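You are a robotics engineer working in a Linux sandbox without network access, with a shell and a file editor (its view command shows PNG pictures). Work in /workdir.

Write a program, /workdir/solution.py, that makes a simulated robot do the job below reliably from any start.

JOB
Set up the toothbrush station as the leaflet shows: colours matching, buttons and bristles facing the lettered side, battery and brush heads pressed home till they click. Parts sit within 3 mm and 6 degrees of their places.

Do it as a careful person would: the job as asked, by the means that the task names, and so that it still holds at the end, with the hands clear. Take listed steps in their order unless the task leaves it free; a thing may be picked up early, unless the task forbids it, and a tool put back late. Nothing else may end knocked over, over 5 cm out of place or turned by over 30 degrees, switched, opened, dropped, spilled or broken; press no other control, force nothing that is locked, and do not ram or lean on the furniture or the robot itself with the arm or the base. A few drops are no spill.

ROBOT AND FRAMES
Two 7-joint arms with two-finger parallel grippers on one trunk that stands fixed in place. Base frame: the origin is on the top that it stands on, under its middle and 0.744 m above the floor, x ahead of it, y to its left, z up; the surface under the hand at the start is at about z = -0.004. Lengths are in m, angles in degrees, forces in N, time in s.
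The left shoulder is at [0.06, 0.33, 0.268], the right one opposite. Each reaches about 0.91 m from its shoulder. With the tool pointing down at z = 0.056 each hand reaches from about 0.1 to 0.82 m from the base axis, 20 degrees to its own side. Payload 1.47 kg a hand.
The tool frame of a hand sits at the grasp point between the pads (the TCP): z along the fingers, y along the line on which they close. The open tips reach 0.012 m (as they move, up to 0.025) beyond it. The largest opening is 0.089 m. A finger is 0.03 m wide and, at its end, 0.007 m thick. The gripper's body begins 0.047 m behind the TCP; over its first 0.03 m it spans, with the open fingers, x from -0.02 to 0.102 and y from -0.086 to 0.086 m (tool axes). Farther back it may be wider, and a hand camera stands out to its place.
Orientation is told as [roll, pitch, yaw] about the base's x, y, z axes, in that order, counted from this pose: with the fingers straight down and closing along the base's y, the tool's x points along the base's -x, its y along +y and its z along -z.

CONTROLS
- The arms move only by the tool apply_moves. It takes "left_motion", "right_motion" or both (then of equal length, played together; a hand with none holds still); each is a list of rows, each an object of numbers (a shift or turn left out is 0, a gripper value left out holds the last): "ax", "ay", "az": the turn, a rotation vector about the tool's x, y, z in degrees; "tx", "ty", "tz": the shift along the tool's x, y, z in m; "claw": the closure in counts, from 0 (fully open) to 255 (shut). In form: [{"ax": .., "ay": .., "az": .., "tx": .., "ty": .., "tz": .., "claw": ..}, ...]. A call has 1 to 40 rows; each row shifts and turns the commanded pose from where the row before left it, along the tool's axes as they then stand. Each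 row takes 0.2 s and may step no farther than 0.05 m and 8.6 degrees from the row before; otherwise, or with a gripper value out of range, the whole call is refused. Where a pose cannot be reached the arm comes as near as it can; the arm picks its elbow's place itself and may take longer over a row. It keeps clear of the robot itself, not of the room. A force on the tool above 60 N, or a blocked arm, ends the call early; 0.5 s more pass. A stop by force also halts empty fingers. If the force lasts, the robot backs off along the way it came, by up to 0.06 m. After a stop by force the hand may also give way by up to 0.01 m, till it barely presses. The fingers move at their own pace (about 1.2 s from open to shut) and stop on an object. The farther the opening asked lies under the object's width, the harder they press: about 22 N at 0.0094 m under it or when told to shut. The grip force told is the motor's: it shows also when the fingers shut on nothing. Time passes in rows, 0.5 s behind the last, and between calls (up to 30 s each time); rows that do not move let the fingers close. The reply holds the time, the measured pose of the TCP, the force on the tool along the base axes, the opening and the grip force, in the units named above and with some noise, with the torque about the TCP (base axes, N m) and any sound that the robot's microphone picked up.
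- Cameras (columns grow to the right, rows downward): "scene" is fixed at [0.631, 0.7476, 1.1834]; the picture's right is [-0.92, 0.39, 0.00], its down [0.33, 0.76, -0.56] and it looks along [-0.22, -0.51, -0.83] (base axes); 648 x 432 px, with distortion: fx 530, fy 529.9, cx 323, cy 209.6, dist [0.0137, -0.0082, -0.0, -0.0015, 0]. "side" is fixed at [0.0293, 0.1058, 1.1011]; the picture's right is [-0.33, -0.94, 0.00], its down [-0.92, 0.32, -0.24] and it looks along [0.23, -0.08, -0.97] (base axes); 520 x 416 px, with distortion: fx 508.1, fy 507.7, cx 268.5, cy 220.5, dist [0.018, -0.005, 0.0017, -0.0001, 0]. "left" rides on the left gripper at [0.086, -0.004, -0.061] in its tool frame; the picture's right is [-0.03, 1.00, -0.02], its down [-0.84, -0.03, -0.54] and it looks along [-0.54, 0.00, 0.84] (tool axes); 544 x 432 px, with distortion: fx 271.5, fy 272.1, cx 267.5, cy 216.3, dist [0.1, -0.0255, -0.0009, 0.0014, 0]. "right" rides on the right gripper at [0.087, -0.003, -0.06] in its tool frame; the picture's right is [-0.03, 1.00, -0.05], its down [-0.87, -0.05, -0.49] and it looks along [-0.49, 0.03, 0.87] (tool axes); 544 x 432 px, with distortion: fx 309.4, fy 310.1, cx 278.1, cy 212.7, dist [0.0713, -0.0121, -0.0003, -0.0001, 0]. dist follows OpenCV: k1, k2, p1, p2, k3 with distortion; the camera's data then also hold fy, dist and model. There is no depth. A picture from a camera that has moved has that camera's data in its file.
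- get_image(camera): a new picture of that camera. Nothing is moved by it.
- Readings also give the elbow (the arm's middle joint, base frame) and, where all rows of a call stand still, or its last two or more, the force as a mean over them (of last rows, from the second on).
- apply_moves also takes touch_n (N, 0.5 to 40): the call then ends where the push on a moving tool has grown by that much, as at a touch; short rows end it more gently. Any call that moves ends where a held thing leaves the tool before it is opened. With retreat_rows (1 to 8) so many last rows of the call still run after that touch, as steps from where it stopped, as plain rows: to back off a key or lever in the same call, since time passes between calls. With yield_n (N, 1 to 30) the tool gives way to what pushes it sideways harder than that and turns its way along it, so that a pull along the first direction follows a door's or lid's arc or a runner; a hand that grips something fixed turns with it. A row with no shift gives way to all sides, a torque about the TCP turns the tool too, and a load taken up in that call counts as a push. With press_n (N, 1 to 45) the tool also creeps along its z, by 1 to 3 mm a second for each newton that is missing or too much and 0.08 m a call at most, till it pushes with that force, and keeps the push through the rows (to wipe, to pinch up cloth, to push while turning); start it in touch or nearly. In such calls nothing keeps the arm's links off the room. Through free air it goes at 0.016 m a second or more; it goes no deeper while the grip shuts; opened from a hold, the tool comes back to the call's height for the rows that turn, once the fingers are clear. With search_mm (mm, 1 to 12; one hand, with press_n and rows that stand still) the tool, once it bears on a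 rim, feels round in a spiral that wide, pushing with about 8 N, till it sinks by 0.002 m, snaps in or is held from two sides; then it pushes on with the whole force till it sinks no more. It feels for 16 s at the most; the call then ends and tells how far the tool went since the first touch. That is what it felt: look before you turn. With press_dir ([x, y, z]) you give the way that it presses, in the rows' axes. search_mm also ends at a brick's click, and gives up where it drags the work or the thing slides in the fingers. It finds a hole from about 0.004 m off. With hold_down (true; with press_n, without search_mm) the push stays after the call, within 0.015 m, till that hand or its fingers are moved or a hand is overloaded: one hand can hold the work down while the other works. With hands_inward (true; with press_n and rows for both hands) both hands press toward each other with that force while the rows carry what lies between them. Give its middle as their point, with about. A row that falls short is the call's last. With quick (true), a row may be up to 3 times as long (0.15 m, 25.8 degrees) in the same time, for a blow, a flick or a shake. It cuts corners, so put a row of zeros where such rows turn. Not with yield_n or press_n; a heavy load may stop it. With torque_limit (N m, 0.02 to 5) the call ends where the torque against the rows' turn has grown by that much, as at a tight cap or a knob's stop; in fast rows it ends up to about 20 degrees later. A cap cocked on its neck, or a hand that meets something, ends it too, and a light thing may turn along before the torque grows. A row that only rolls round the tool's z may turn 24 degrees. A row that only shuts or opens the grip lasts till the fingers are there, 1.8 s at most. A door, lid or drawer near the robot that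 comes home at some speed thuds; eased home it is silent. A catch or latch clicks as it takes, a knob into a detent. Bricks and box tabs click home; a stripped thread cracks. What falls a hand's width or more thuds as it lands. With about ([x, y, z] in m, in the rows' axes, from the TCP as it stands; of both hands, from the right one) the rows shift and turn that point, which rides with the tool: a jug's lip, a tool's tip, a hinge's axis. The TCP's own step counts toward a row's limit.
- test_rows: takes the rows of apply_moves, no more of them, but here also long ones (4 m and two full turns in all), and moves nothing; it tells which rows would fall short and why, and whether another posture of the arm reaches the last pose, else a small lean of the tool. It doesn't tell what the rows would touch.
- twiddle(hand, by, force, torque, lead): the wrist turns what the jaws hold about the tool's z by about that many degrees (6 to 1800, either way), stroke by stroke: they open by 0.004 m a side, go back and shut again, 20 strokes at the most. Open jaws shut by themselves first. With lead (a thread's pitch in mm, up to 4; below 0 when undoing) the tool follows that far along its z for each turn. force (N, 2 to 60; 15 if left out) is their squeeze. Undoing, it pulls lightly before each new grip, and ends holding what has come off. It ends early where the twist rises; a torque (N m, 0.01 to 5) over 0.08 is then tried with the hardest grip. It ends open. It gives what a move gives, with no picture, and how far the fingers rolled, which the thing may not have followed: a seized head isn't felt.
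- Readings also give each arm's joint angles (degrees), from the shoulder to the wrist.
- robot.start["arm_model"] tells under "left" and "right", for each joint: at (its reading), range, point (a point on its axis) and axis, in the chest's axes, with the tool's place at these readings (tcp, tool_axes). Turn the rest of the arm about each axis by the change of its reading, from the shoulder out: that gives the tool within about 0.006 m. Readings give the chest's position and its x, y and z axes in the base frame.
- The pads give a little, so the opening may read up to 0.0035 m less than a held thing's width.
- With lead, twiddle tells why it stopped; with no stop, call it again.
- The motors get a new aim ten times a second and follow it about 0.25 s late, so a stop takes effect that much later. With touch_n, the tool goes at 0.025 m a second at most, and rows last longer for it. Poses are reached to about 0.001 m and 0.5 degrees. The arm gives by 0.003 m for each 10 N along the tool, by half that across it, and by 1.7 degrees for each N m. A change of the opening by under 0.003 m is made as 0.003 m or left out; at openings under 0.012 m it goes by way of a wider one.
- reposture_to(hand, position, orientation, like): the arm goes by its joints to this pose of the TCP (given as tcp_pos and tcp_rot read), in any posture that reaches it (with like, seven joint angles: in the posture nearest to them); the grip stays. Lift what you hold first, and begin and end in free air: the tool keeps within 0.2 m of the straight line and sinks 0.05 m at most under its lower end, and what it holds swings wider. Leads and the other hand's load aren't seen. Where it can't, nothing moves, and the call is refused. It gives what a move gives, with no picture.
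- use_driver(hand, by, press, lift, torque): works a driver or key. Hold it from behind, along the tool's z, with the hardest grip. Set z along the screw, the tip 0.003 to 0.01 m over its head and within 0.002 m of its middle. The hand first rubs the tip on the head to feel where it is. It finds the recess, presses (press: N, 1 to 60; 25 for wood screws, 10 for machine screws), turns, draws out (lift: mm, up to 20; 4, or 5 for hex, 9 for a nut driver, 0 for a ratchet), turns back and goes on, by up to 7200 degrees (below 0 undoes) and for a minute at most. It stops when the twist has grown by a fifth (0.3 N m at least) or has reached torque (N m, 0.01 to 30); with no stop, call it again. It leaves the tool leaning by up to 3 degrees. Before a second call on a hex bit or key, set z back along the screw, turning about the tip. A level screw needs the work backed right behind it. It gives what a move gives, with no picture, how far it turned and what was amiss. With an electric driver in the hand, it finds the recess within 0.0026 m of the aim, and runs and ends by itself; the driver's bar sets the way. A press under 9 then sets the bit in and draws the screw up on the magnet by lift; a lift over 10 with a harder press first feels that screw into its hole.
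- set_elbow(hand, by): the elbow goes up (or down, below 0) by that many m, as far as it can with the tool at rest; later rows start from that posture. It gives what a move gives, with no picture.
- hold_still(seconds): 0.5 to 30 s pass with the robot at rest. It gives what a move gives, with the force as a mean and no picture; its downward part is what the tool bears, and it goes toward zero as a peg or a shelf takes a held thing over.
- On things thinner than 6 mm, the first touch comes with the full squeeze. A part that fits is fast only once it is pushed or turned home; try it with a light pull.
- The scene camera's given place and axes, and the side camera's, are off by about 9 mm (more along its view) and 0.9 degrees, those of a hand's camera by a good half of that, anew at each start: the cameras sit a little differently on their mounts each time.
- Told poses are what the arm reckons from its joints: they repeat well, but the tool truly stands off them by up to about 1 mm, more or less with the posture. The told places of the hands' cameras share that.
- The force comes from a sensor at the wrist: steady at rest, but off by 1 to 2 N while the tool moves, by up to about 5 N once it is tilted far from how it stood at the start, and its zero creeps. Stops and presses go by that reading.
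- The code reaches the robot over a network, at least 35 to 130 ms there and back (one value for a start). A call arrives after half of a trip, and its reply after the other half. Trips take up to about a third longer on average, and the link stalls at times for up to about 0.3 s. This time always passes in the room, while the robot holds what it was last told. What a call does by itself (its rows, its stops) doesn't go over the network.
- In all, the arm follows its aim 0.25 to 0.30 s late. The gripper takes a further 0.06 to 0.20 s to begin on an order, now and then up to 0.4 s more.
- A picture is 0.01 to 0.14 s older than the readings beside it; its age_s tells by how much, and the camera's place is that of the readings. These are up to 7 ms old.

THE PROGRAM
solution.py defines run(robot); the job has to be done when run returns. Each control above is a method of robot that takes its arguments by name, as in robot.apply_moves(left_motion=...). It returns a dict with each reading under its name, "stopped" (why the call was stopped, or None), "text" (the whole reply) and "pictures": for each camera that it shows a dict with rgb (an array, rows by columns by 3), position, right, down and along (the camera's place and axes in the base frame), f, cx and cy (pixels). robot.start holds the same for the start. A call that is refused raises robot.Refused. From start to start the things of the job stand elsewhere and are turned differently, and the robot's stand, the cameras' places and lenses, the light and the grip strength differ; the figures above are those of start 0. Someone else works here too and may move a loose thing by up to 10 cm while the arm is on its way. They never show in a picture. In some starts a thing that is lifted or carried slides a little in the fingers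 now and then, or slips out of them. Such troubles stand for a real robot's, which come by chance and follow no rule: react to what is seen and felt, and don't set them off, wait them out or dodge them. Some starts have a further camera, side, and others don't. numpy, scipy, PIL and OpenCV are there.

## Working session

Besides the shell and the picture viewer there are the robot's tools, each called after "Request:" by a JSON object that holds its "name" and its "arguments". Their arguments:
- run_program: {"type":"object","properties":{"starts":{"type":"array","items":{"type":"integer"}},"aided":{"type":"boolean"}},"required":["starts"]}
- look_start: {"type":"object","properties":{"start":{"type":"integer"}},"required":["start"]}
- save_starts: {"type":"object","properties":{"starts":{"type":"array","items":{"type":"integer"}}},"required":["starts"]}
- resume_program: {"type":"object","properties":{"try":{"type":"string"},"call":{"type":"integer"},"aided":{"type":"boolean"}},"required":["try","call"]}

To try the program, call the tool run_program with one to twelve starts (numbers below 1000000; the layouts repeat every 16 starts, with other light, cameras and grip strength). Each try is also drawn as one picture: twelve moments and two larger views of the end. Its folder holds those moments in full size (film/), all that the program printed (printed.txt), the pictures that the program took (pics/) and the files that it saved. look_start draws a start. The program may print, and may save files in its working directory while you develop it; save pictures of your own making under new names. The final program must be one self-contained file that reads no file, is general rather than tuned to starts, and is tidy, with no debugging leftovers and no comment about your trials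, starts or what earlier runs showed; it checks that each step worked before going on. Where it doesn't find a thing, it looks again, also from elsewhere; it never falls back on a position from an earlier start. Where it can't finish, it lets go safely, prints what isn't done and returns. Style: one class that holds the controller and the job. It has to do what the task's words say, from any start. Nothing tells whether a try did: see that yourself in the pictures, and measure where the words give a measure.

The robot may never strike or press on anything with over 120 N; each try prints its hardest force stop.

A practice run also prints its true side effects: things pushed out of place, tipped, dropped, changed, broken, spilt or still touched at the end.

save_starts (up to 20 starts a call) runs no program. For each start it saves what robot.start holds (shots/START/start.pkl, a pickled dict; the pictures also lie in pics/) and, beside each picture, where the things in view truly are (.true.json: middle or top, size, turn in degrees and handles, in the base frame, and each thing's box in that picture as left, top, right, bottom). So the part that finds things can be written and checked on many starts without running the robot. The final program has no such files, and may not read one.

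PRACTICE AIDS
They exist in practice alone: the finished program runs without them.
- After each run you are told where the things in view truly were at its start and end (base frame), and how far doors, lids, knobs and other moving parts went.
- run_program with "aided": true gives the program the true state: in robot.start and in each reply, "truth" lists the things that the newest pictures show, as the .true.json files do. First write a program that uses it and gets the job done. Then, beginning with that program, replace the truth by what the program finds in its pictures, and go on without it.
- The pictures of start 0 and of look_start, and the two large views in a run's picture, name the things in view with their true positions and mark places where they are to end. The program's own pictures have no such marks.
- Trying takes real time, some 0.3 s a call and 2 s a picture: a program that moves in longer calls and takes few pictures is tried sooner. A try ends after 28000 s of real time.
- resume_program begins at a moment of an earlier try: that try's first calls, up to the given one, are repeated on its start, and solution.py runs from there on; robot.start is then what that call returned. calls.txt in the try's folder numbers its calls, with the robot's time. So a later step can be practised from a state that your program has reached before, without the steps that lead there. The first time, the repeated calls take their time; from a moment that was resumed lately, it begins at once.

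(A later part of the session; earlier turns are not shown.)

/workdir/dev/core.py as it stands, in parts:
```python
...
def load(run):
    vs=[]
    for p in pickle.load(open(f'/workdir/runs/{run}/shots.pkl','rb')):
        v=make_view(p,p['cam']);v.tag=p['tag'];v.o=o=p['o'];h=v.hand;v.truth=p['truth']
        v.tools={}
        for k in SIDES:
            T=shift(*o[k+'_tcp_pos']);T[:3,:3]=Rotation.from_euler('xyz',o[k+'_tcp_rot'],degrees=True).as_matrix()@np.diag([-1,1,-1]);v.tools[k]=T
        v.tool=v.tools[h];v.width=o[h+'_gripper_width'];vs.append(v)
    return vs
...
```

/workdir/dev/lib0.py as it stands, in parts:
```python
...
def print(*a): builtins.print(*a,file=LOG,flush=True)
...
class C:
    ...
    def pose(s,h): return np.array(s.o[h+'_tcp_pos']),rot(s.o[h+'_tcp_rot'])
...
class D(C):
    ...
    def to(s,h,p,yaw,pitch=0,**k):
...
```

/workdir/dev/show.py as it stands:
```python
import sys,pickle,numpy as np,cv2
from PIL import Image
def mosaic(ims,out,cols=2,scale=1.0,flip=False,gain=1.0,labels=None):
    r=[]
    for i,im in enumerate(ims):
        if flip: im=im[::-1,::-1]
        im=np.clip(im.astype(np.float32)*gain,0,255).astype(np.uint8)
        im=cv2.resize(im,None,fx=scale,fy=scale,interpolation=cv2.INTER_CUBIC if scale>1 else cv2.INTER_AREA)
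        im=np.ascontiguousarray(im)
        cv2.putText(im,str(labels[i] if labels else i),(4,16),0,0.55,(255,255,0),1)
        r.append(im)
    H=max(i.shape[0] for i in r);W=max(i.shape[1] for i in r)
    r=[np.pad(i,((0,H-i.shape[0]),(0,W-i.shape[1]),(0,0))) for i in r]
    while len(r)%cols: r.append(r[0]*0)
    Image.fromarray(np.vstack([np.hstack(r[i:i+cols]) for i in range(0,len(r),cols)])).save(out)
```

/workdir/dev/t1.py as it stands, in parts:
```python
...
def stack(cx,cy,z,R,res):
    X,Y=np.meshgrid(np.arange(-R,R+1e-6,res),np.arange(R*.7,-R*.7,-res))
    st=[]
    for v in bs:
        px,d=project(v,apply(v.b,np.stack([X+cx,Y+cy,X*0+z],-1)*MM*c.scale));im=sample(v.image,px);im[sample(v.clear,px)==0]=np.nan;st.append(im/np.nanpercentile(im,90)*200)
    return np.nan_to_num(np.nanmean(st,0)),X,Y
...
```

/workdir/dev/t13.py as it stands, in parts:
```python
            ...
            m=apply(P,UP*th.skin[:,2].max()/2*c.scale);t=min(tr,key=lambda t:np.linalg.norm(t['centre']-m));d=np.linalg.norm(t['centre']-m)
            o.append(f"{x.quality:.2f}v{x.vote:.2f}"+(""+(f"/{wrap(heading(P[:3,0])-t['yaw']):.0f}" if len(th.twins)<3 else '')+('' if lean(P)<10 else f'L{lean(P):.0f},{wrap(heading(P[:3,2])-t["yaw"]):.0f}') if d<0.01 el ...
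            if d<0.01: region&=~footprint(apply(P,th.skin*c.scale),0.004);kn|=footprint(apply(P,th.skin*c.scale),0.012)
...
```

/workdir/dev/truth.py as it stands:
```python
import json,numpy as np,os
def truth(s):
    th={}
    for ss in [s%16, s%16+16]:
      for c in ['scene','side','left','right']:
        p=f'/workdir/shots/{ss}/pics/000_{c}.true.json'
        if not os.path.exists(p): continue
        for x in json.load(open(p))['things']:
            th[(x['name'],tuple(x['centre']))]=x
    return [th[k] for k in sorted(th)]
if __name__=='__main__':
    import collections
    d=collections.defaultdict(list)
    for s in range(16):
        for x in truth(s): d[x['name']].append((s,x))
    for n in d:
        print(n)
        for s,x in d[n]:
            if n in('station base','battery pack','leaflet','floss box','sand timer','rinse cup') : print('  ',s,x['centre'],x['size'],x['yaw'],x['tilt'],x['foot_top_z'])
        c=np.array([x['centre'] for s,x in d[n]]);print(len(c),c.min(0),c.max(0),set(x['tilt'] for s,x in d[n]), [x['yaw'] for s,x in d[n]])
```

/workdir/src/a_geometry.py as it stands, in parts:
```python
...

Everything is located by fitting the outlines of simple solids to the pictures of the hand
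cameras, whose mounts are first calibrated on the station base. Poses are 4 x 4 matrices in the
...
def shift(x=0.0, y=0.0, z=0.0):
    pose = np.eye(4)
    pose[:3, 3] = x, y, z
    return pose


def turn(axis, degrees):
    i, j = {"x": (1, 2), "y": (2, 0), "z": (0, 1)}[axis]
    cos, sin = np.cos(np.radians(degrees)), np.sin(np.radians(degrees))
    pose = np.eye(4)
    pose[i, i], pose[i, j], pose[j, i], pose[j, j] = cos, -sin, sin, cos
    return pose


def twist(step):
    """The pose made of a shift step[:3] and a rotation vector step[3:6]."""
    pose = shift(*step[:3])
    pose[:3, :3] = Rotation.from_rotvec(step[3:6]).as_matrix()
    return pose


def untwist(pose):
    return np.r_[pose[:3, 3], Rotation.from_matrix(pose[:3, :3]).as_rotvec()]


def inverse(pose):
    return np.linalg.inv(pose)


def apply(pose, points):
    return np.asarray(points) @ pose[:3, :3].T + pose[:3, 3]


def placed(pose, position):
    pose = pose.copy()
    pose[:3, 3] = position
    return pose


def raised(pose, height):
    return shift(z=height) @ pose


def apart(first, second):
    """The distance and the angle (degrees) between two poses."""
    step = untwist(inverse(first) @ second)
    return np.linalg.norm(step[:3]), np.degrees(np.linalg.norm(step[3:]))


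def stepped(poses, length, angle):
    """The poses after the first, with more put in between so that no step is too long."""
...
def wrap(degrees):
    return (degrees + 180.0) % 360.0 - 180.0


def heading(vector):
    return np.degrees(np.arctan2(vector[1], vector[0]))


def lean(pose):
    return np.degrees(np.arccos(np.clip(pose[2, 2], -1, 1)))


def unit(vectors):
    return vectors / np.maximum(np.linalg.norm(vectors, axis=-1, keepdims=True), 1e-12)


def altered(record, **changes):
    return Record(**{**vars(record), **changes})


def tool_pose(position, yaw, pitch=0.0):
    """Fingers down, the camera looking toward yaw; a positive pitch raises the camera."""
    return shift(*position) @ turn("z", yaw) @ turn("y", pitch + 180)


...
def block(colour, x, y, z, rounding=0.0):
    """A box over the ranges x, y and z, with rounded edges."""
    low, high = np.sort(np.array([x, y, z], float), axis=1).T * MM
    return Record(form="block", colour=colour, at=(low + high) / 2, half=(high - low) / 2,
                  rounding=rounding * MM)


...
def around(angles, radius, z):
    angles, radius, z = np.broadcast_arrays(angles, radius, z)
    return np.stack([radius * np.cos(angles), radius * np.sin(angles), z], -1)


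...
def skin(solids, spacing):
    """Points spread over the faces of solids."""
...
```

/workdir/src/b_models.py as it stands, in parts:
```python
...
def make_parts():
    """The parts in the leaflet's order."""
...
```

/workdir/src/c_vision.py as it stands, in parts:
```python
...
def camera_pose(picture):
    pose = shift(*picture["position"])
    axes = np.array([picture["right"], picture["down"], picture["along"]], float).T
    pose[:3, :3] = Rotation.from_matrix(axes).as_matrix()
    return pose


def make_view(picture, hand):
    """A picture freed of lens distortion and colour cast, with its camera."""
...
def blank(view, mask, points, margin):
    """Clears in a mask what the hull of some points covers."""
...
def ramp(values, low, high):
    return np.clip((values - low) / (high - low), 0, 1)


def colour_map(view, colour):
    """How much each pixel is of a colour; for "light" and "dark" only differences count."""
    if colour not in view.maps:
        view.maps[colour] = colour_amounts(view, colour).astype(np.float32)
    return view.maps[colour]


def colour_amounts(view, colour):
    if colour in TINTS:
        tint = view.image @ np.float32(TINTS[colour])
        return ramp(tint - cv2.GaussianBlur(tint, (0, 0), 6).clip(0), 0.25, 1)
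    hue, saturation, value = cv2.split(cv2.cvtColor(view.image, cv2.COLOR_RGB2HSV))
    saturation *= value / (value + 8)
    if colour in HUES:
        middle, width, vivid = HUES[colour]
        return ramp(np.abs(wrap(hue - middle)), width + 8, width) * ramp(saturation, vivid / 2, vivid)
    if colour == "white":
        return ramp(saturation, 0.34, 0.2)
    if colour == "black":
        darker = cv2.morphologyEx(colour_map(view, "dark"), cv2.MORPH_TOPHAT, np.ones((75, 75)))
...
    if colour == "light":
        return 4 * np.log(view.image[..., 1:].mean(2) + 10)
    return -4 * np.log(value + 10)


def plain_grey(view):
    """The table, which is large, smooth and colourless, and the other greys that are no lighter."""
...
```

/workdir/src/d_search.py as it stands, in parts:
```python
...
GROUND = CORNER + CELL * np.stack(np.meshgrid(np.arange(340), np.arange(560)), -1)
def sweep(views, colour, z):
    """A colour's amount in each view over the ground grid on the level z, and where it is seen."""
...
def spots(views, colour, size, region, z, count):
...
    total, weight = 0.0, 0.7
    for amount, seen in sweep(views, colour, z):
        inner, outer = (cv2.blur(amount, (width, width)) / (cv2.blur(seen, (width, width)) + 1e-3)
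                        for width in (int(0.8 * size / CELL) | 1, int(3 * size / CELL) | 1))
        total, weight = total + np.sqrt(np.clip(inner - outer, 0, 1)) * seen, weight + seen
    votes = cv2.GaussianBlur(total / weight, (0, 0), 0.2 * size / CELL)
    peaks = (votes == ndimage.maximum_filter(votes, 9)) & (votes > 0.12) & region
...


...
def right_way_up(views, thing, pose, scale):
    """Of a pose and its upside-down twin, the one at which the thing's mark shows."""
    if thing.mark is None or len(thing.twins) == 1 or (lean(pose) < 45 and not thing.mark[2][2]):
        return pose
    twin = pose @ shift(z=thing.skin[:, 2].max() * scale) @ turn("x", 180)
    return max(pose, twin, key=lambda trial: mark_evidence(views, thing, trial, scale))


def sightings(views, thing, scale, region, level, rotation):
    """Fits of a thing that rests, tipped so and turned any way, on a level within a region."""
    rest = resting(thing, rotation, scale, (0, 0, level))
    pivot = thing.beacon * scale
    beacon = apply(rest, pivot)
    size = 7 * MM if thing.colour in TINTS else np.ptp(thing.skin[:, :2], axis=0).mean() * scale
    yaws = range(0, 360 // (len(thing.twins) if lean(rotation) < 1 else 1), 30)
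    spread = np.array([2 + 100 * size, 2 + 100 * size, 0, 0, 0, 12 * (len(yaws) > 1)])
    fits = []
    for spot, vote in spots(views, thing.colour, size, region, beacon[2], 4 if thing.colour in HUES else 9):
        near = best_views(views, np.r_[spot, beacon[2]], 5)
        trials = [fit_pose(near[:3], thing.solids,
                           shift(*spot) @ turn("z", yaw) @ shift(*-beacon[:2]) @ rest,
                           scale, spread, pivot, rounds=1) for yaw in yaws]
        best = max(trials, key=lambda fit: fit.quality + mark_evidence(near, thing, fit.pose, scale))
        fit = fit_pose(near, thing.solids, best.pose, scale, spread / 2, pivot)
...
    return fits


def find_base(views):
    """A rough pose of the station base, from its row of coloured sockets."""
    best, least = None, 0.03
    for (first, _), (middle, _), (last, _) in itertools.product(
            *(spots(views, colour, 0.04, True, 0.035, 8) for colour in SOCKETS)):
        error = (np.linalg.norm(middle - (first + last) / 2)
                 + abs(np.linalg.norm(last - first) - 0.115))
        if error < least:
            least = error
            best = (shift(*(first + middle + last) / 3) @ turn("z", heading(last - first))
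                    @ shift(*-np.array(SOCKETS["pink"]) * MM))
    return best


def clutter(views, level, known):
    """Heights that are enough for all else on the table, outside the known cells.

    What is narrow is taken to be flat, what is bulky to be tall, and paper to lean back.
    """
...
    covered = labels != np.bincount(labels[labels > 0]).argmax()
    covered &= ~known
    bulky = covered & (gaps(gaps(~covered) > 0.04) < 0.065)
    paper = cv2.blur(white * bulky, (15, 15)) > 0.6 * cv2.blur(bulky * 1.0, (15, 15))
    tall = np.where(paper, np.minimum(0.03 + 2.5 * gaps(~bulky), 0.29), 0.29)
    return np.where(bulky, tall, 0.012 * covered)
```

View /workdir/viz/a.png

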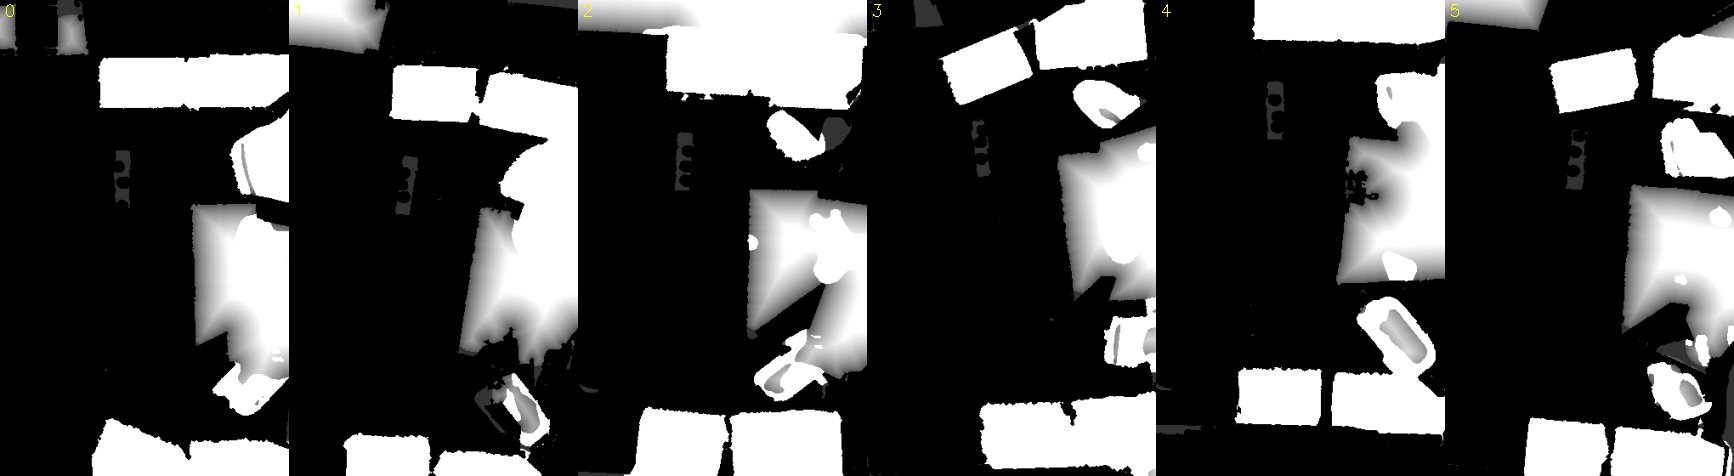

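```bash
cd /workdir && python - <<'E'
p='src/c_vision.py';s=open(p).read()
s=s.replace('''        return (ramp(darker, 0.3, 1.3) * colour_map(view, "white") + plain_grey(view)[1]) / 2
    if colour == "table":
        return np.maximum(*plain_grey(view))
''','''        return (ramp(darker, 0.3, 1.3) * colour_map(view, "white") + colour_map(view, "dim")) / 2
    if colour in ("table", "dim"):
        return plain_grey(view)[colour == "dim"]
''')
open(p,'w').write(s)
p='src/d_search.py';s=open(p).read()
s=s.replace('''    """The places of a region where the views agree best on a blob of this colour and size."""''','''    """The places where the views agree best on a blob of this colour and size, with their votes."""''')
s=s.replace("    return GROUND[peaks][np.argsort(-votes[peaks])[:count]]","    return sorted(zip(GROUND[peaks], votes[peaks]), key=lambda spot: -spot[1])[:count]")
s=s.replace("for spot in spots(","for spot, vote in spots(")
s=s.replace("fits.append(altered(fit, pose=right_way_up(views, thing, fit.pose, scale)))","fits.append(altered(fit, pose=right_way_up(views, thing, fit.pose, scale), vote=vote))")
s=s.replace("for first, middle, last in itertools","for (first, _), (middle, _), (last, _) in itertools")
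a=s.index("    shares = []");b=s.index("    covered = labels")
s=s[:a]+'''    table, dim, white = (amount / (seen + 0.3) for amount, seen in (
        np.sum(list(sweep(views, colour, level)), axis=0) for colour in ("table", "dim", "white")))
    labels, _ = ndimage.label((table + 0.45 * dim > 0.22) | known)
'''+s[b:]
s=s.replace("shares[1] * bulky","white * bulky")
open(p,'w').write(s)
s=open('dev/t13.py').read()
s=s.replace('o.append(f"{x.quality:.2f}"+','o.append(f"{x.quality:.2f}v{x.vote:.2f}"+').replace('f"/{d*1e3:.1f}mm"+','""+')
open('dev/t13.py','w').write(s)
E
cd dev; time python t13.py | grep -v base
```

```text
ttim 0.82v0.75 0.11v0.26X 0s | fflo 0.61v0.56/2 0s | ccup 0.59v0.52 0.06v0.23X 0s | bhan 0.79v0.59/-0 0.30v0.37X 0s | phan 0.73v0.62/-1 0.06v0.19X 1s | ghan 0.62v0.61/27 0.16v0.15X 1s | bcol 0.66v0.75 0.23v0.45X 0s | pcol 0.48v0.77 0.06v0.25X 0s | gcol 0.42v0.57 0.07v0.18X 0s | bhea 0.76v0.51/-0 0.73v0.51/3 0.68v0.47/3 0.63v0.33X[0.59 0.23] 1s | bbat 0.77v0.64/1L90,-89 0.51v0.52X[ 0.13 -0.3 ] 1s
ttim 0.62v0.68 0.23v0.28X 0s | fflo 0.78v0.67/-1 0s | ccup 0.52v0.58 0.02v0.22X 0s | bhan 0.76v0.55/2 0.28v0.35X 0s | phan 0.69v0.65/-0 0.11v0.24X 1s | ghan 0.60v0.51/1 0.11v0.18X 1s | bcol 0.67v0.70 0.18v0.34X 0s | pcol 0.56v0.69 0.16v0.28X 0s | gcol 0.73v0.65 0.08v0.20X 0s | bhea 0.68v0.48/-0 0.68v0.50/-1 0.61v0.47/-1 0.53v0.39X[ 0.71 -0.26] 1s | bbat 0.89v0.66/-0L90,-90 0.32v0.57X[-0.    0.28] 1s
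ttim 0.67v0.66 0.09v0.36X 0s | fflo 0.60v0.63/-0 0s | ccup 0.52v0.74 0.05v0.20X 0s | bhan 0.64v0.55/-3 0.25v0.42X 1s | phan 0.73v0.67/-0 0.11v0.28X 1s | ghan 0.72v0.61/-0 0.11v0.20X 0s | bcol 0.49v0.72 0.14v0.45X 0s | pcol 0.50v0.77 0.08v0.26X 0s | gcol 0.63v0.70 0.09v0.28X 0s | bhea 0.70v0.49/7 0.68v0.39/7 0.67v0.52/6 0.49v0.31X[ 0.61 -0.37] 1s | bbat 0.68v0.60/179L90,-91 0.47v0.56X[ 0.13 -0.29] 1s
ttim 0.52v0.60 0.10v0.41X 0s | fflo 0.81v0.72/-1 0s | ccup 0.30v0.61 0.03v0.25X 0s | bhan 0.69v0.48/2 0.11v0.40X 0s | phan 0.67v0.59/-0 0.18v0.31X 1s | ghan 0.67v0.53/1 0.07v0.18X 1s | bcol 0.53v0.69 0.18v0.55X 0s | pcol 0.48v0.66 0.16v0.31X 0s | gcol 0.50v0.67 0.05v0.20X 0s | bhea 0.72v0.48/2 0.71v0.52/1 0.68v0.51/4 0.58v0.37X[ 0.65 -0.46] 1s | bbat 0.66v0.48/0L90,-90 0.54v0.56X[0.11 0.28] 1s
ttim 0.62v0.77 0.14v0.32X 0s | fflo 0.70v0.64/1 0s | ccup 0.51v0.66 0.08v0.26X 0s | bhan 0.64v0.64/0 0.38v0.37X[ 0.66 -0.47] 1s | phan 0.58v0.65/-3 0.17v0.27X 1s | ghan 0.77v0.52/0 0.08v0.26X 1s | bcol 0.40v0.47 0.16v0.54X 0s | pcol 0.41v0.70 0.14v0.23X 0s | gcol 0.48v0.68 0.03v0.13X 0s | bhea 0.67v0.56/5 0.66v0.55/-5 0.58v0.56/-0 0.54v0.36X[ 0.7  -0.48] 1s | bbat 0.77v0.69/1L90,-89 0.42v0.55X[0.13 0.36] 1s
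ttim 0.71v0.70 0.13v0.50X 0s | fflo 0.72v0.61/-179 0s | ccup 0.66v0.66 0.13v0.22X 0s | bhan 0.75v0.57/1 0.22v0.36X 1s | phan 0.75v0.51/78 0.13v0.21X 1s | ghan 0.63v0.61/-0 0.14v0.25X 1s | bcol 0.62v0.68 0.22v0.52X 0s | pcol 0.55v0.61 0.12v0.24X 0s | gcol 0.59v0.68 0.07v0.26X 0s | bhea 0.79v0.54/7 0.76v0.56/2 0.72v0.48/1 0.67v0.35X[0.54 0.19] 1s | bbat 0.89v0.65/-0L90,-90 0.47v0.60X[0.01 0.28] 1s
real	0m38.866s
user	0m41.052s
sys	0m1.509s
```

View /workdir/viz/a.png

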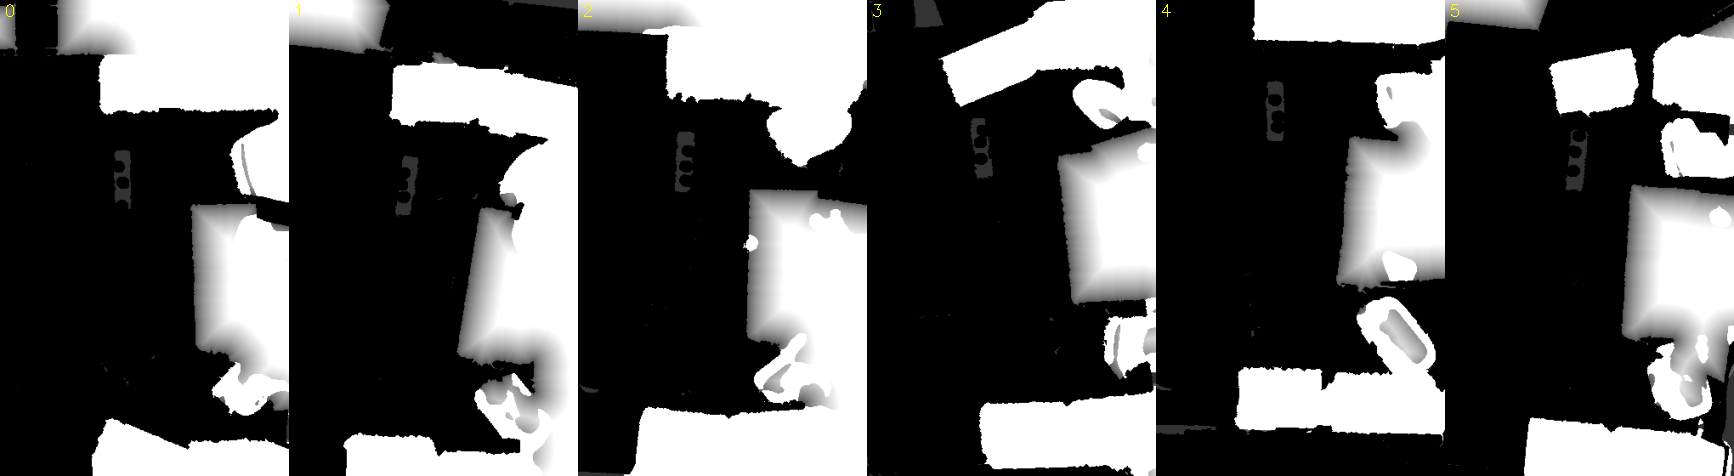

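```bash
cd /workdir && cat > src/e_arm.py <<'E'
# ---------------------------------------------------------------- hand and arm

WIDEST = 0.0887
PAD = 0.016  # half the width of a finger


def tip_reach(opening):
    """How far the fingertips reach beyond the TCP; they swing on 55 mm links."""
    return 0.0252 - 0.055 + np.sqrt(0.055 ** 2 - (opening / 2 - 0.009) ** 2)


def hand_solids(opening):
    """The fingers and the body of a hand, in its tool frame."""
    g, t = opening / 2 / MM, tip_reach(opening) / MM
    fingers = [block(UNSEEN, (-x, x), (s * (g + near), s * (g + far)), (t - back, t - front))
               for x, near, far, front, back in ((16, 0, 7, 0, 42), (9, 0, 14, 10, 50),
                                                 (15, 0, 19, 39, 62), (8, 15, 33, 50, 72),
                                                 (8, 30, 50, 60, 92)) for s in (-1, 1)]
    body = [block(UNSEEN, (-27, 27), (-52, 52), (-110, -46)),
            block(UNSEEN, (-59, -25), (-17, 17), (-120, -81)),
            block(UNSEEN, (68, 114), (-19, 19), (-100, -56)),
            block(UNSEEN, (30, 80), (-12, 12), (-125, -88)),
            block(UNSEEN, (-44, 44), (-50, 50), (-290, -85))]
    return fingers, body


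def hand_balls(opening):
    """Balls that fill a hand: their middles, their radii and which belong to the fingers."""
    fingers, body = hand_solids(opening)
    rows = []
    for solid in fingers + body:
        radius = solid.half.min() if solid is body[-1] else min(solid.half.min(), 0.013)
        axes = [np.linspace(-h, h, int(np.ceil(1.15 * h / radius)) + 1) for h in solid.half - radius]
        rows += [(*(solid.at + middle), radius, any(solid is f for f in fingers))
                 for middle in itertools.product(*axes)]
    rows = np.array(rows)
    return rows[:, :3], rows[:, 3], rows[:, 4] > 0


def make_arm(start, hand):
    model = start["arm_model"][hand]
    chest = shift(*start["chest position"])
    chest[:3, :3] = np.transpose(start["chest axes"])
    tool = shift(*model["tcp"])
    tool[:3, :3] = np.transpose(model["tool_axes"])
    return Record(side=SIDES[hand], at=np.array(model["at"]), range=np.array(model["range"]),
                  points=apply(chest, model["point"]), tool=chest @ tool,
                  axes=unit(np.array(model["axis"]) @ chest[:3, :3].T))


def arm_frames(arm, joints):
    """The joints' axes and points and the tool's pose, for rows of joint angles."""
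    frame = np.tile(np.eye(4), (len(joints), 1, 1))
    axes, points = [], []
    for axis, point, angles in zip(arm.axes, arm.points, np.radians(joints - arm.at).T):
        axes.append(frame[:, :3, :3] @ axis)
        points.append(frame[:, :3, :3] @ point + frame[:, :3, 3])
        step = np.tile(np.eye(4), (len(joints), 1, 1))
        step[:, :3, :3] = Rotation.from_rotvec(np.outer(angles, axis)).as_matrix()
        step[:, :3, 3] = point - step[:, :3, :3] @ point
        frame = frame @ step
    return np.stack(axes, 1), np.stack(points, 1), frame @ arm.tool


def postures(arm, poses):
    """Joint angles with the elbow on top for tool poses, the joints' points and the misses."""
    bearing = heading((poses[:, :3, 3] - 0.25 * poses[:, :3, 2] - arm.points[0]).T)
    joints = np.tile([0.0, -30, 0, 120, 0, 80, 0], (len(poses), 1))
    joints[:, 0] = -arm.side * bearing
    joints[:, 6] = arm.side * wrap(heading(poses[:, :3, 1].T) + 90 - bearing)
    for index in range(20):
        axes, points, tools = arm_frames(arm, joints)
        turns = Rotation.from_matrix(poses[:, :3, :3] @ tools[:, :3, :3].transpose(0, 2, 1))
        error = np.hstack([poses[:, :3, 3] - tools[:, :3, 3], 0.3 * turns.as_rotvec()])
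        rates = np.dstack([np.cross(axes, tools[:, None, :3, 3] - points), 0.3 * axes])
        if index == 10:
            joints[:, 6] = wrap(joints[:, 6])
        wish = (joints * [1, 1, 0, 1, 1, 1, 1]).clip(*(arm.range.T + [[10], [-10]]))
        pull = np.where(wish != joints, 0.05 * (index >= 10), 0.0)
        pull[:, 2] = 2e-4
        step = np.linalg.solve(rates @ rates.transpose(0, 2, 1) + (pull + 3e-4)[..., None] * np.eye(7),
                               rates @ error[..., None] + (pull * np.radians(wish - joints))[..., None])
        joints += np.degrees(step[..., 0] / np.maximum(1, np.abs(step).max(1) / 0.45))
    return joints, points, np.linalg.norm(error, axis=1)


def shortfall(gaps_left, wished):
    """The cost of a gap: none from the wished size on, and forbidding where there is none."""
    return 4 * np.clip(1 - gaps_left / wished, 0, None) ** 2 + 20 * (gaps_left < 0)


def room_left(room, points, radii):
    return room.tree.query(points, distance_upper_bound=0.12)[0].clip(max=0.12) - radii


def hand_cost(room, poses, opening, finger_gap=0.008):
    """How tight it is for a hand at each of some poses."""
    middles, radii, is_finger = hand_balls(opening)
    points = middles @ poses[:, :3, :3].transpose(0, 2, 1) + poses[:, None, :3, 3]
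    free = room_left(room, points, radii)
    above = np.minimum(free, points[..., 2] - radii - room.level)
    return shortfall(free[:, is_finger].min(1), finger_gap) + shortfall(above[:, ~is_finger].min(1), 0.03)


def arm_cost(room, arm, poses):
    """How awkward each of some poses is for the arm."""
    joints, points, miss = postures(arm, poses)
    forearm = np.stack([points[:, 3] + t * (points[:, 4] - points[:, 3]) for t in (0, 0.5, 0.75, 1)], 1)
    free = np.minimum(room_left(room, forearm, 0.052), forearm[..., 2] - 0.06 - room.level).min(1)
    spare = np.minimum(joints - arm.range[:, 0], arm.range[:, 1] - joints).min(1)
    bent = np.minimum(joints[:, 5] - 2, 160 - joints[:, 5])
    return (shortfall(free, 0.035) + shortfall(spare - 3, 25) / 2 + shortfall(bent, 25) / 2
            + shortfall(joints[:, 3] - 12, 30) + (joints[:, 2] / 40) ** 2 + (joints[:, 4] / 70) ** 2
            + 30 * (miss > 0.006))


def work_cost(room, arm, poses, opening):
    """The cost of working at each of some poses, with the way up from there."""
    poses = np.array(poses)
    above = raised(poses, 0.04)
    away = np.array([gate(pose, pose[2, 3] + 0.08) for pose in above])
    return (np.max([hand_cost(room, p, opening) for p in (poses, above, away)], axis=0)
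            + np.maximum(arm_cost(room, arm, poses), arm_cost(room, arm, away)))


def gate(pose, height, pull=0.0):
    """The pose from which a hand comes down: higher, drawn back and nearer the table's middle."""
    rise = max(0.0, height - pose[2, 3])
    across = pull * unit(np.array([0.38, 0.6 * pose[1, 3]]) - pose[:2, 3])
    return shift(*(across - pose[:2, 2] * min(rise, 0.1)), rise) @ pose


def swing(arm, first, last, spin):
    """Poses that lead round the shoulder from one pose to another, turning by about spin."""
    yaw = heading(last[:3, 1]) - heading(first[:3, 1])
    yaw = spin + wrap(yaw - spin)
    tilt = untwist(inverse(first) @ turn("z", -yaw) @ last)
    start, end = (np.array([np.hypot(*p[:2]), heading(p), p[2]])
                  for p in (first[:3, 3] - arm.points[0], last[:3, 3] - arm.points[0]))
    length = np.linalg.norm((end - start) * [1, np.radians(max(start[0], end[0])), 1])
    count = int(max(length / 0.044, np.hypot(yaw, np.degrees(np.linalg.norm(tilt[3:]))) / 7.9)) + 1
    poses = []
    for t in np.arange(1, count + 1) / count:
        radius, bearing, z = start + t * (end - start)
        poses.append(placed(turn("z", t * yaw) @ first @ twist(t * tilt),
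                            arm.points[0] + around(np.radians(bearing), radius, z)))
    return poses


def rows_through(poses):
    steps = [untwist(inverse(first) @ second) for first, second in zip(poses, poses[1:])]
    return [dict(zip(("tx", "ty", "tz", "ax", "ay", "az"), map(float, (*s[:3], *np.degrees(s[3:])))))
            for s in steps]


def grasps(thing, scale, hold):
    """Ways to take a thing where it is, with the fingertips at this height on it."""
    points = apply(thing.pose, thing.skin * scale)
    floor = points[:, 2].min()
    if lean(thing.pose) < 45:
        spot = apply(thing.pose, UP * hold * scale)
        yaws = heading(thing.pose[:3, 1]) + np.array(thing.spins)
    else:
        spot = apply(thing.pose, UP * max(0.8 * hold, thing.skin[:, 2].max() / 2) * scale)
        spot[2] = max(floor + 0.003, spot[2] - 0.008)
        front = thing.pose[:3, 2 if lean(thing.pose) < 135 else 1]
        yaws = heading(front) + np.array(SQUARE if thing.spins == SQUARE else (0, 180))
    for yaw in yaws:
        local = apply(inverse(shift(*spot) @ turn("z", yaw)), points)
        width = np.ptp(local[(np.abs(local[:, 0]) < PAD) & (local[:, 2] > -0.003), 1])
        for pitch in (0, -15, 15, -30, 30, -40, 42) if width < WIDEST - 0.009 else ():
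            tool = tool_pose(spot, yaw, pitch)
            slope = tool[2, 0]
            lack = floor + 0.0015 + PAD * abs(slope) - spot[2]
            aside = np.clip(lack / max(abs(slope), 0.01), 0, 0.009) * np.sign(pitch * 1.0)
            tool = raised(tool @ shift(x=aside), max(0, lack - aside * slope))
            yield Record(tool=tool @ shift(z=-tip_reach(width)), width=width, pitch=pitch,
                         spin=wrap(yaw - heading(thing.pose[:3, 1])))


E
cd dev && cat > t15.py <<'E'
from core import *
st=pickle.load(open('/workdir/shots/0/start.pkl','rb'))
print(tool_pose([0,0,0],0,30)[:3,:3])
for h in SIDES:
    arm=make_arm(st,h)
    vs=[v for v in load('006_start0') if v.hand==h]
    J=np.array([v.o[h+'_joint angles'] for v in vs]);T=np.array([v.tool for v in vs])
    print('fk',np.max([apart(a,b) for a,b in zip(arm_frames(arm,J)[2],T)],0))
    t0=time.time();q,p,m=postures(arm,T);print(time.time()-t0,m.max())
    print(np.c_[q,J][::6].round())
room=Record(tree=cKDTree(skin(TRUNK,0.008)),level=-0.004)
for h,p,yaw in [('left',[0.09,0.238,0.025],108),('right',[0.107,-0.258,0.08],-123),('right',[0.127,-0.407,0.045],131),('right',[0.095,-0.217,0.075],-107),('right',[0.11,0.055,0.025],-153),('left',[0.4,0.33,0.1],0)]:
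    arm=make_arm(st,h);P=np.array([tool_pose(p,yaw,k) for k in (0,-15,-30,-40)])
    print(h,p,arm_cost(room,arm,P).round(1),hand_cost(room,P,0.04).round(1),work_cost(room,arm,P,0.04).round(1),postures(arm,P)[0][2].round())
print(len(hand_balls(0.04)[0]))
t0=time.time();work_cost(room,arm,np.tile(P,(100,1,1)),0.04);print(time.time()-t0)
E
python t15.py
```

```text
[[-0.866  0.    -0.5  ]
 [ 0.     1.     0.   ]
 [ 0.5    0.    -0.866]]
fk [0.0009 0.1601]
0.01994466781616211 0.0037194834849351476
[[ 39. -31.   0. 153.  -2.  59. 149.  24. -32.  14. 153.   7.  60. 142.]
 [ 42.  -2.   0. 147.  -4.  33.  55.  22.  -2.  19. 147.  -3.  33.  54.]
 [-29. -37.  -0. 154.  16.  72.  55. -13. -38. -14. 154.   8.  70.  63.]
 [ 36.  21.   0. 108.  -3.  51.  98.  15.  23.  23. 108. -14.  52. 106.]
 [ 15. -25.  -0. 129.   0.  76. -75.  23. -26.  -7. 129.  -3.  76. -72.]
 [ 29. -35.  -0. 137.  59.  60.  96. -14. -41.  27. 135.  75.  83.  87.]]
fk [0.0013 0.1658]
0.014950752258300781 0.009006469239153206
[[  59.    0.   -1.  125.    1.   55.  167.   36.    0.   23.  125.   -0.   55.  169.]
 [  28.  -36.   -0.  143.   65.   58.   87.  -12.  -42.   26.  142.   79.   80.   81.]
 [   9.   10.    0.  121.   -0.   48. -111.   27.   11.  -19.  121.    5.   48. -115.]
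 [  32.    6.   -0.  126.   11.   65.   25.   21.    6.   11.  126.   10.   65.   26.]
 [   3.  -37.   -0.  138.    0.   79.   35.  -13.  -38.   12.  138.    7.   80.   27.]]
left [0.09, 0.238, 0.025] [75.4 71.  33.2  0.8] [26.7  0.8  0.1  3. ] [102.4  71.8  33.3   3.8] [ 72. -16.   0. 174.   0.  53.  -0.]
right [0.107, -0.258, 0.08] [71.7 44.6 32.6  0.9] [30.9  2.8  0.   0. ] [102.6  70.7  33.2   0.9] [ 57. -36.  -0. 174.  -0.  73.   0.]
right [0.127, -0.407, 0.045] [72.4 67.7 32.7  0.7] [25.   0.2  0.   0.2] [99.6 68.4 32.7  0.9] [-49. -22.  -0. 173.  -0.  60.   0.]
right [0.095, -0.217, 0.075] [48.6 33.6  1.3  0.4] [1.6 0.  0.  0. ] [73.3 33.7  1.3  0.4] [ 73. -29.  -0. 171.  -0.  68.  -0.]
right [0.11, 0.055, 0.025] [0.  0.1 0.1 0.2] [2.9 0.1 0.1 3. ] [2.9 0.1 0.2 3.2] [ 72.  21.  -0. 127.  25.  57.  27.]
left [0.4, 0.33, 0.1] [ 2.3  1.6 16.3 65.1] [0. 0. 0. 0.] [ 2.3  1.6 16.3 65.1] [ 13. -17.   6. 171.  68.  -8. 129.]
201
0.2111985683441162
```

```bash
cd /workdir && python - <<'E'
p='src/e_arm.py';s=open(p).read()
s=s.replace('''        wish = (joints * [1, 1, 0, 1, 1, 1, 1]).clip(*(arm.range.T + [[10], [-10]]))
''','''        wish = joints * [1, 1, 0, 1, 1, 1, 1]
        wish[:, 6] = wish[:, 6].clip(*(arm.range[6] + [10, -10]))
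''')
s=s.replace("shortfall(spare - 3, 25)","shortfall(spare - 2, 20)")
open(p,'w').write(s)
E
cat > src/f_control.py <<'E'
# ---------------------------------------------------------------- the robot at work

class StationSetup:
    """The controller and the job. A step that goes wrong raises RuntimeError and is tried anew."""

    def __init__(self, robot):
        self.robot, self.reading = robot, robot.start
        self.hands = {}
        for name in SIDES:
            self.hand = self.hands[name] = Record(name=name, arm=make_arm(robot.start, name),
                                                  correction=np.eye(4))
            self.hand.aim = self.tool()
            self.hand.mount = inverse(self.tool()) @ camera_pose(robot.start["pictures"][name])
        self.base = Record(name="base", solids=BASE + SEAT_WALLS, pose=None, done=True,
                           skin=skin(BASE + SEAT_WALLS, 5 * MM))
        self.parts = make_parts()
        self.things = {thing.name: thing for thing in (self.base, *self.parts)}
        self.scale, self.level = 1.0, 0.0
        self.heights = np.zeros(GROUND.shape[:2])
        self.trunk = skin(TRUNK, 0.01)
        self.load = None
        self.out_of_reach = []

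    # ------------------------------------------------------------ moving and sensing

    def read(self, name):
        return np.array(self.reading[f"{self.hand.name}_{name}"], float)

    def tool(self):
        pose = shift(*self.read("tcp_pos"))
        pose[:3, :3] = Rotation.from_euler("xyz", self.read("tcp_rot"), degrees=True).as_matrix()
        return pose @ turn("y", 180)

    def opening(self):
        return float(self.read("gripper_width").clip(0, WIDEST))

    def play(self, rows, **options):
        self.reading = self.robot.apply_moves(**{f"{self.hand.name}_motion": rows}, **options)

    def arrived(self, goal):
        """Tells whether the last move got to its goal, and keeps track of the commanded pose."""
        there = not self.reading["stopped"] and np.all(np.less(apart(goal, self.tool()), (0.003, 2)))
        self.hand.aim = goal @ twist((0.4 if there else 1.0) * untwist(inverse(goal) @ self.tool()))
        if self.load and self.opening() < 0.5 * self.load.width:
            self.load = None
            raise RuntimeError("it slipped out of the fingers")
        return not self.reading["stopped"] and apart(goal, self.tool())[0] < 0.008

    def follow(self, poses, **options):
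        """Moves through poses; tells whether it got to the last one."""
        rows = rows_through([self.hand.aim, *stepped([self.hand.aim, *poses], 0.048, 8.4)])
        for first in range(0, len(rows), 40):
            self.play(rows[first:first + 40], **options)
            if self.reading["stopped"]:
                break
        return self.arrived(poses[-1])

    def go(self, *poses, **options):
        if not self.follow(poses, **options):
            raise RuntimeError("the hand was stopped on its way")

    def reposture(self, goal):
        angles = Rotation.from_matrix((goal @ turn("y", 180))[:3, :3]).as_euler("xyz", degrees=True)
        like = postures(self.hand.arm, goal[None])[0][0].clip(*self.hand.arm.range.T)
        self.reading = self.robot.reposture_to(hand=self.hand.name, position=goal[:3, 3].tolist(),
                                               orientation=angles.tolist(), like=like.tolist())
        if not self.arrived(goal):
            raise RuntimeError("the arm was stopped on its way")

    def trial(self, poses):
        """What the robot says to a way through poses, without moving."""
        poses = poses[::-1][::len(poses) // 40 + 1][::-1]
        rows = rows_through([self.hand.aim, *poses])
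        return self.robot.test_rows(**{f"{self.hand.name}_motion": rows})["text"]

    def grip(self, opening):
        opening = min(opening, WIDEST)
        if opening == 0 or abs(opening - self.opening()) > 0.002:
            self.play([{"claw": int(round(255 * (1 - opening / WIDEST)))}])

    def look(self):
        name = self.hand.name
        view = make_view(self.robot.get_image(camera=name)["pictures"][name], name)
        view.pose, view.tool, view.clear = view.told @ self.hand.correction, self.tool(), view.frame.copy()
        fingers, body = hand_solids(self.opening())
        for solid in fingers + body[:1]:
            blank(view, view.clear, apply(view.tool, skin([solid], 1)), 3 if self.level else 20)
        keep_view(self, view)
        return view

    # ------------------------------------------------------------ finding ways

    def cloud(self, thing):
        return apply(thing.pose, thing.skin * self.scale)

    def others(self, *skipped):
        """The things whose places are known, without the load and the skipped ones."""
        skipped = [thing.name for thing in skipped] + ([self.load.thing.name] if self.load else [])
        return [t for t in self.things.values() if t.pose is not None and t.name not in skipped]

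    def room(self, *skipped):
        """What the working hand has to keep clear of."""
        heights, ground = self.heights[::3, ::3], GROUND[::3, ::3]
        clouds = [self.trunk, *map(self.cloud, self.others(*skipped))]
        for z in np.arange(0, heights.max(), 0.015):
            clouds.append(np.c_[ground[heights > z], heights[heights > z] - z + self.level])
        for hand in self.hands.values():
            if hand is not self.hand:
                clouds.append(apply(self.parking(hand), skin(sum(hand_solids(WIDEST), []), 0.02)))
        return Record(tree=cKDTree(np.vstack(clouds)), level=self.level)

    @staticmethod
    def parking(hand):
        return tool_pose((0.28, 0.52 * hand.arm.side, 0.38), -90 * hand.arm.side)

    def park(self):
        if apart(self.hand.aim, self.parking(self.hand))[0] > 0.01:
            self.travel(self.parking(self.hand))

    def use(self, name):
        """Parks the working hand if the other one is wanted."""
        if name != self.hand.name:
            self.park()
            self.hand = self.hands[name]

    def ceiling(self, way):
        """The height of the tool at which it and its load pass over all parts near a way."""
        points = skin(sum(hand_solids(self.opening()), []), 1)
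        if self.load:
            points = np.vstack([points, apply(self.load.pose, self.load.thing.skin * self.scale)])
        hang = -min((points @ pose[2, :3]).min() for pose in way)
        track = cKDTree([pose[:2, 3] for pose in way])
        tops = [self.cloud(thing)[:, 2].max() for thing in self.others()
                if track.query(self.cloud(thing)[::9, :2])[0].min() < 0.15]
        return max(tops + [self.level + 0.02]) + 0.025 + hang

    def travel(self, goal, beyond=()):
        """Goes up, across and down to a pose, in a posture that also reaches the poses beyond."""
        start, arm, room = self.hand.aim, self.hand.arm, self.room()
        joints = self.read("joint angles")
        usual, wanted = postures(arm, np.array([start, goal]))[0]
        spin = arm.side * (wanted - joints) @ [-1, 0, -1, 0, 0, 0, 1]
        lowest, best = self.ceiling([start, *swing(arm, start, goal, spin)]), None
        for extra, pull in itertools.product((0, 0.05, 0.1, 0.17, 0.25), (0, 0.06, 0.12)):
            gates = [gate(pose, lowest + extra, pull) for pose in (start, goal)]
            across = [gates[0], *swing(arm, *gates, spin)]
            legs = stepped([start, gates[0]], 0.02, 9) + stepped([goal, gates[1]], 0.02, 9)
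            cost = (3 * extra + 4 * pull + hand_cost(room, np.array(legs), self.opening()).max()
                    + hand_cost(room, np.array(across), self.opening(), 0.025).max()
                    + self.load_cost(room, across + legs))
            if best is None or cost < best[0]:
                best = cost, gates, across
        cost, gates, across = best
        note("travel", round(cost, 1), gates[0][2, 3].round(3), "drift", np.abs(usual - joints).max().round(), "spin", round(spin))
        if np.abs(usual - joints).max() < 30 and "short" not in self.trial([*across, goal, *beyond]):
            return self.go(*across, goal)
        self.go(gates[0], raised(gates[0], 0.05))
        self.reposture(raised(gates[1], 0.05))
        if "short" in self.trial([gates[1], goal, *beyond]):
            self.out_of_reach.append([goal, *beyond][-1])
            raise RuntimeError("the arm does not reach it")
        self.go(gates[1], goal)

    def load_cost(self, room, poses):
        if not self.load:
            return 0.0
        points = apply(self.load.pose, self.load.thing.skin[::5] * self.scale)
        return shortfall(min(room_left(room, apply(pose, points), 0.003).min() for pose in poses), 0.01)

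    def reach_cost(self, poses):
        """Rules out poses like those that the arm has failed to reach."""
        cost = np.zeros(len(poses))
        for failed in self.out_of_reach:
            change = np.abs(np.array(poses) - failed)
            cost += 30 * ((change[:, :3, 3].max(1) < 0.02) & (change[:, :3, :3].max((1, 2)) < 0.12))
        return cost

    def first_reachable(self, options):
        """The cheapest of some options whose poses the robot agrees to."""
        for option in sorted(options, key=lambda option: option.cost)[:25]:
            if option.cost + self.reach_cost(option.poses).sum() < 20:
                refused = [pose for pose in option.poses if "no clear posture" in self.trial([pose])]
                self.out_of_reach += refused
                if not refused:
                    return option
        return None

E
```

```text
(no output)
```

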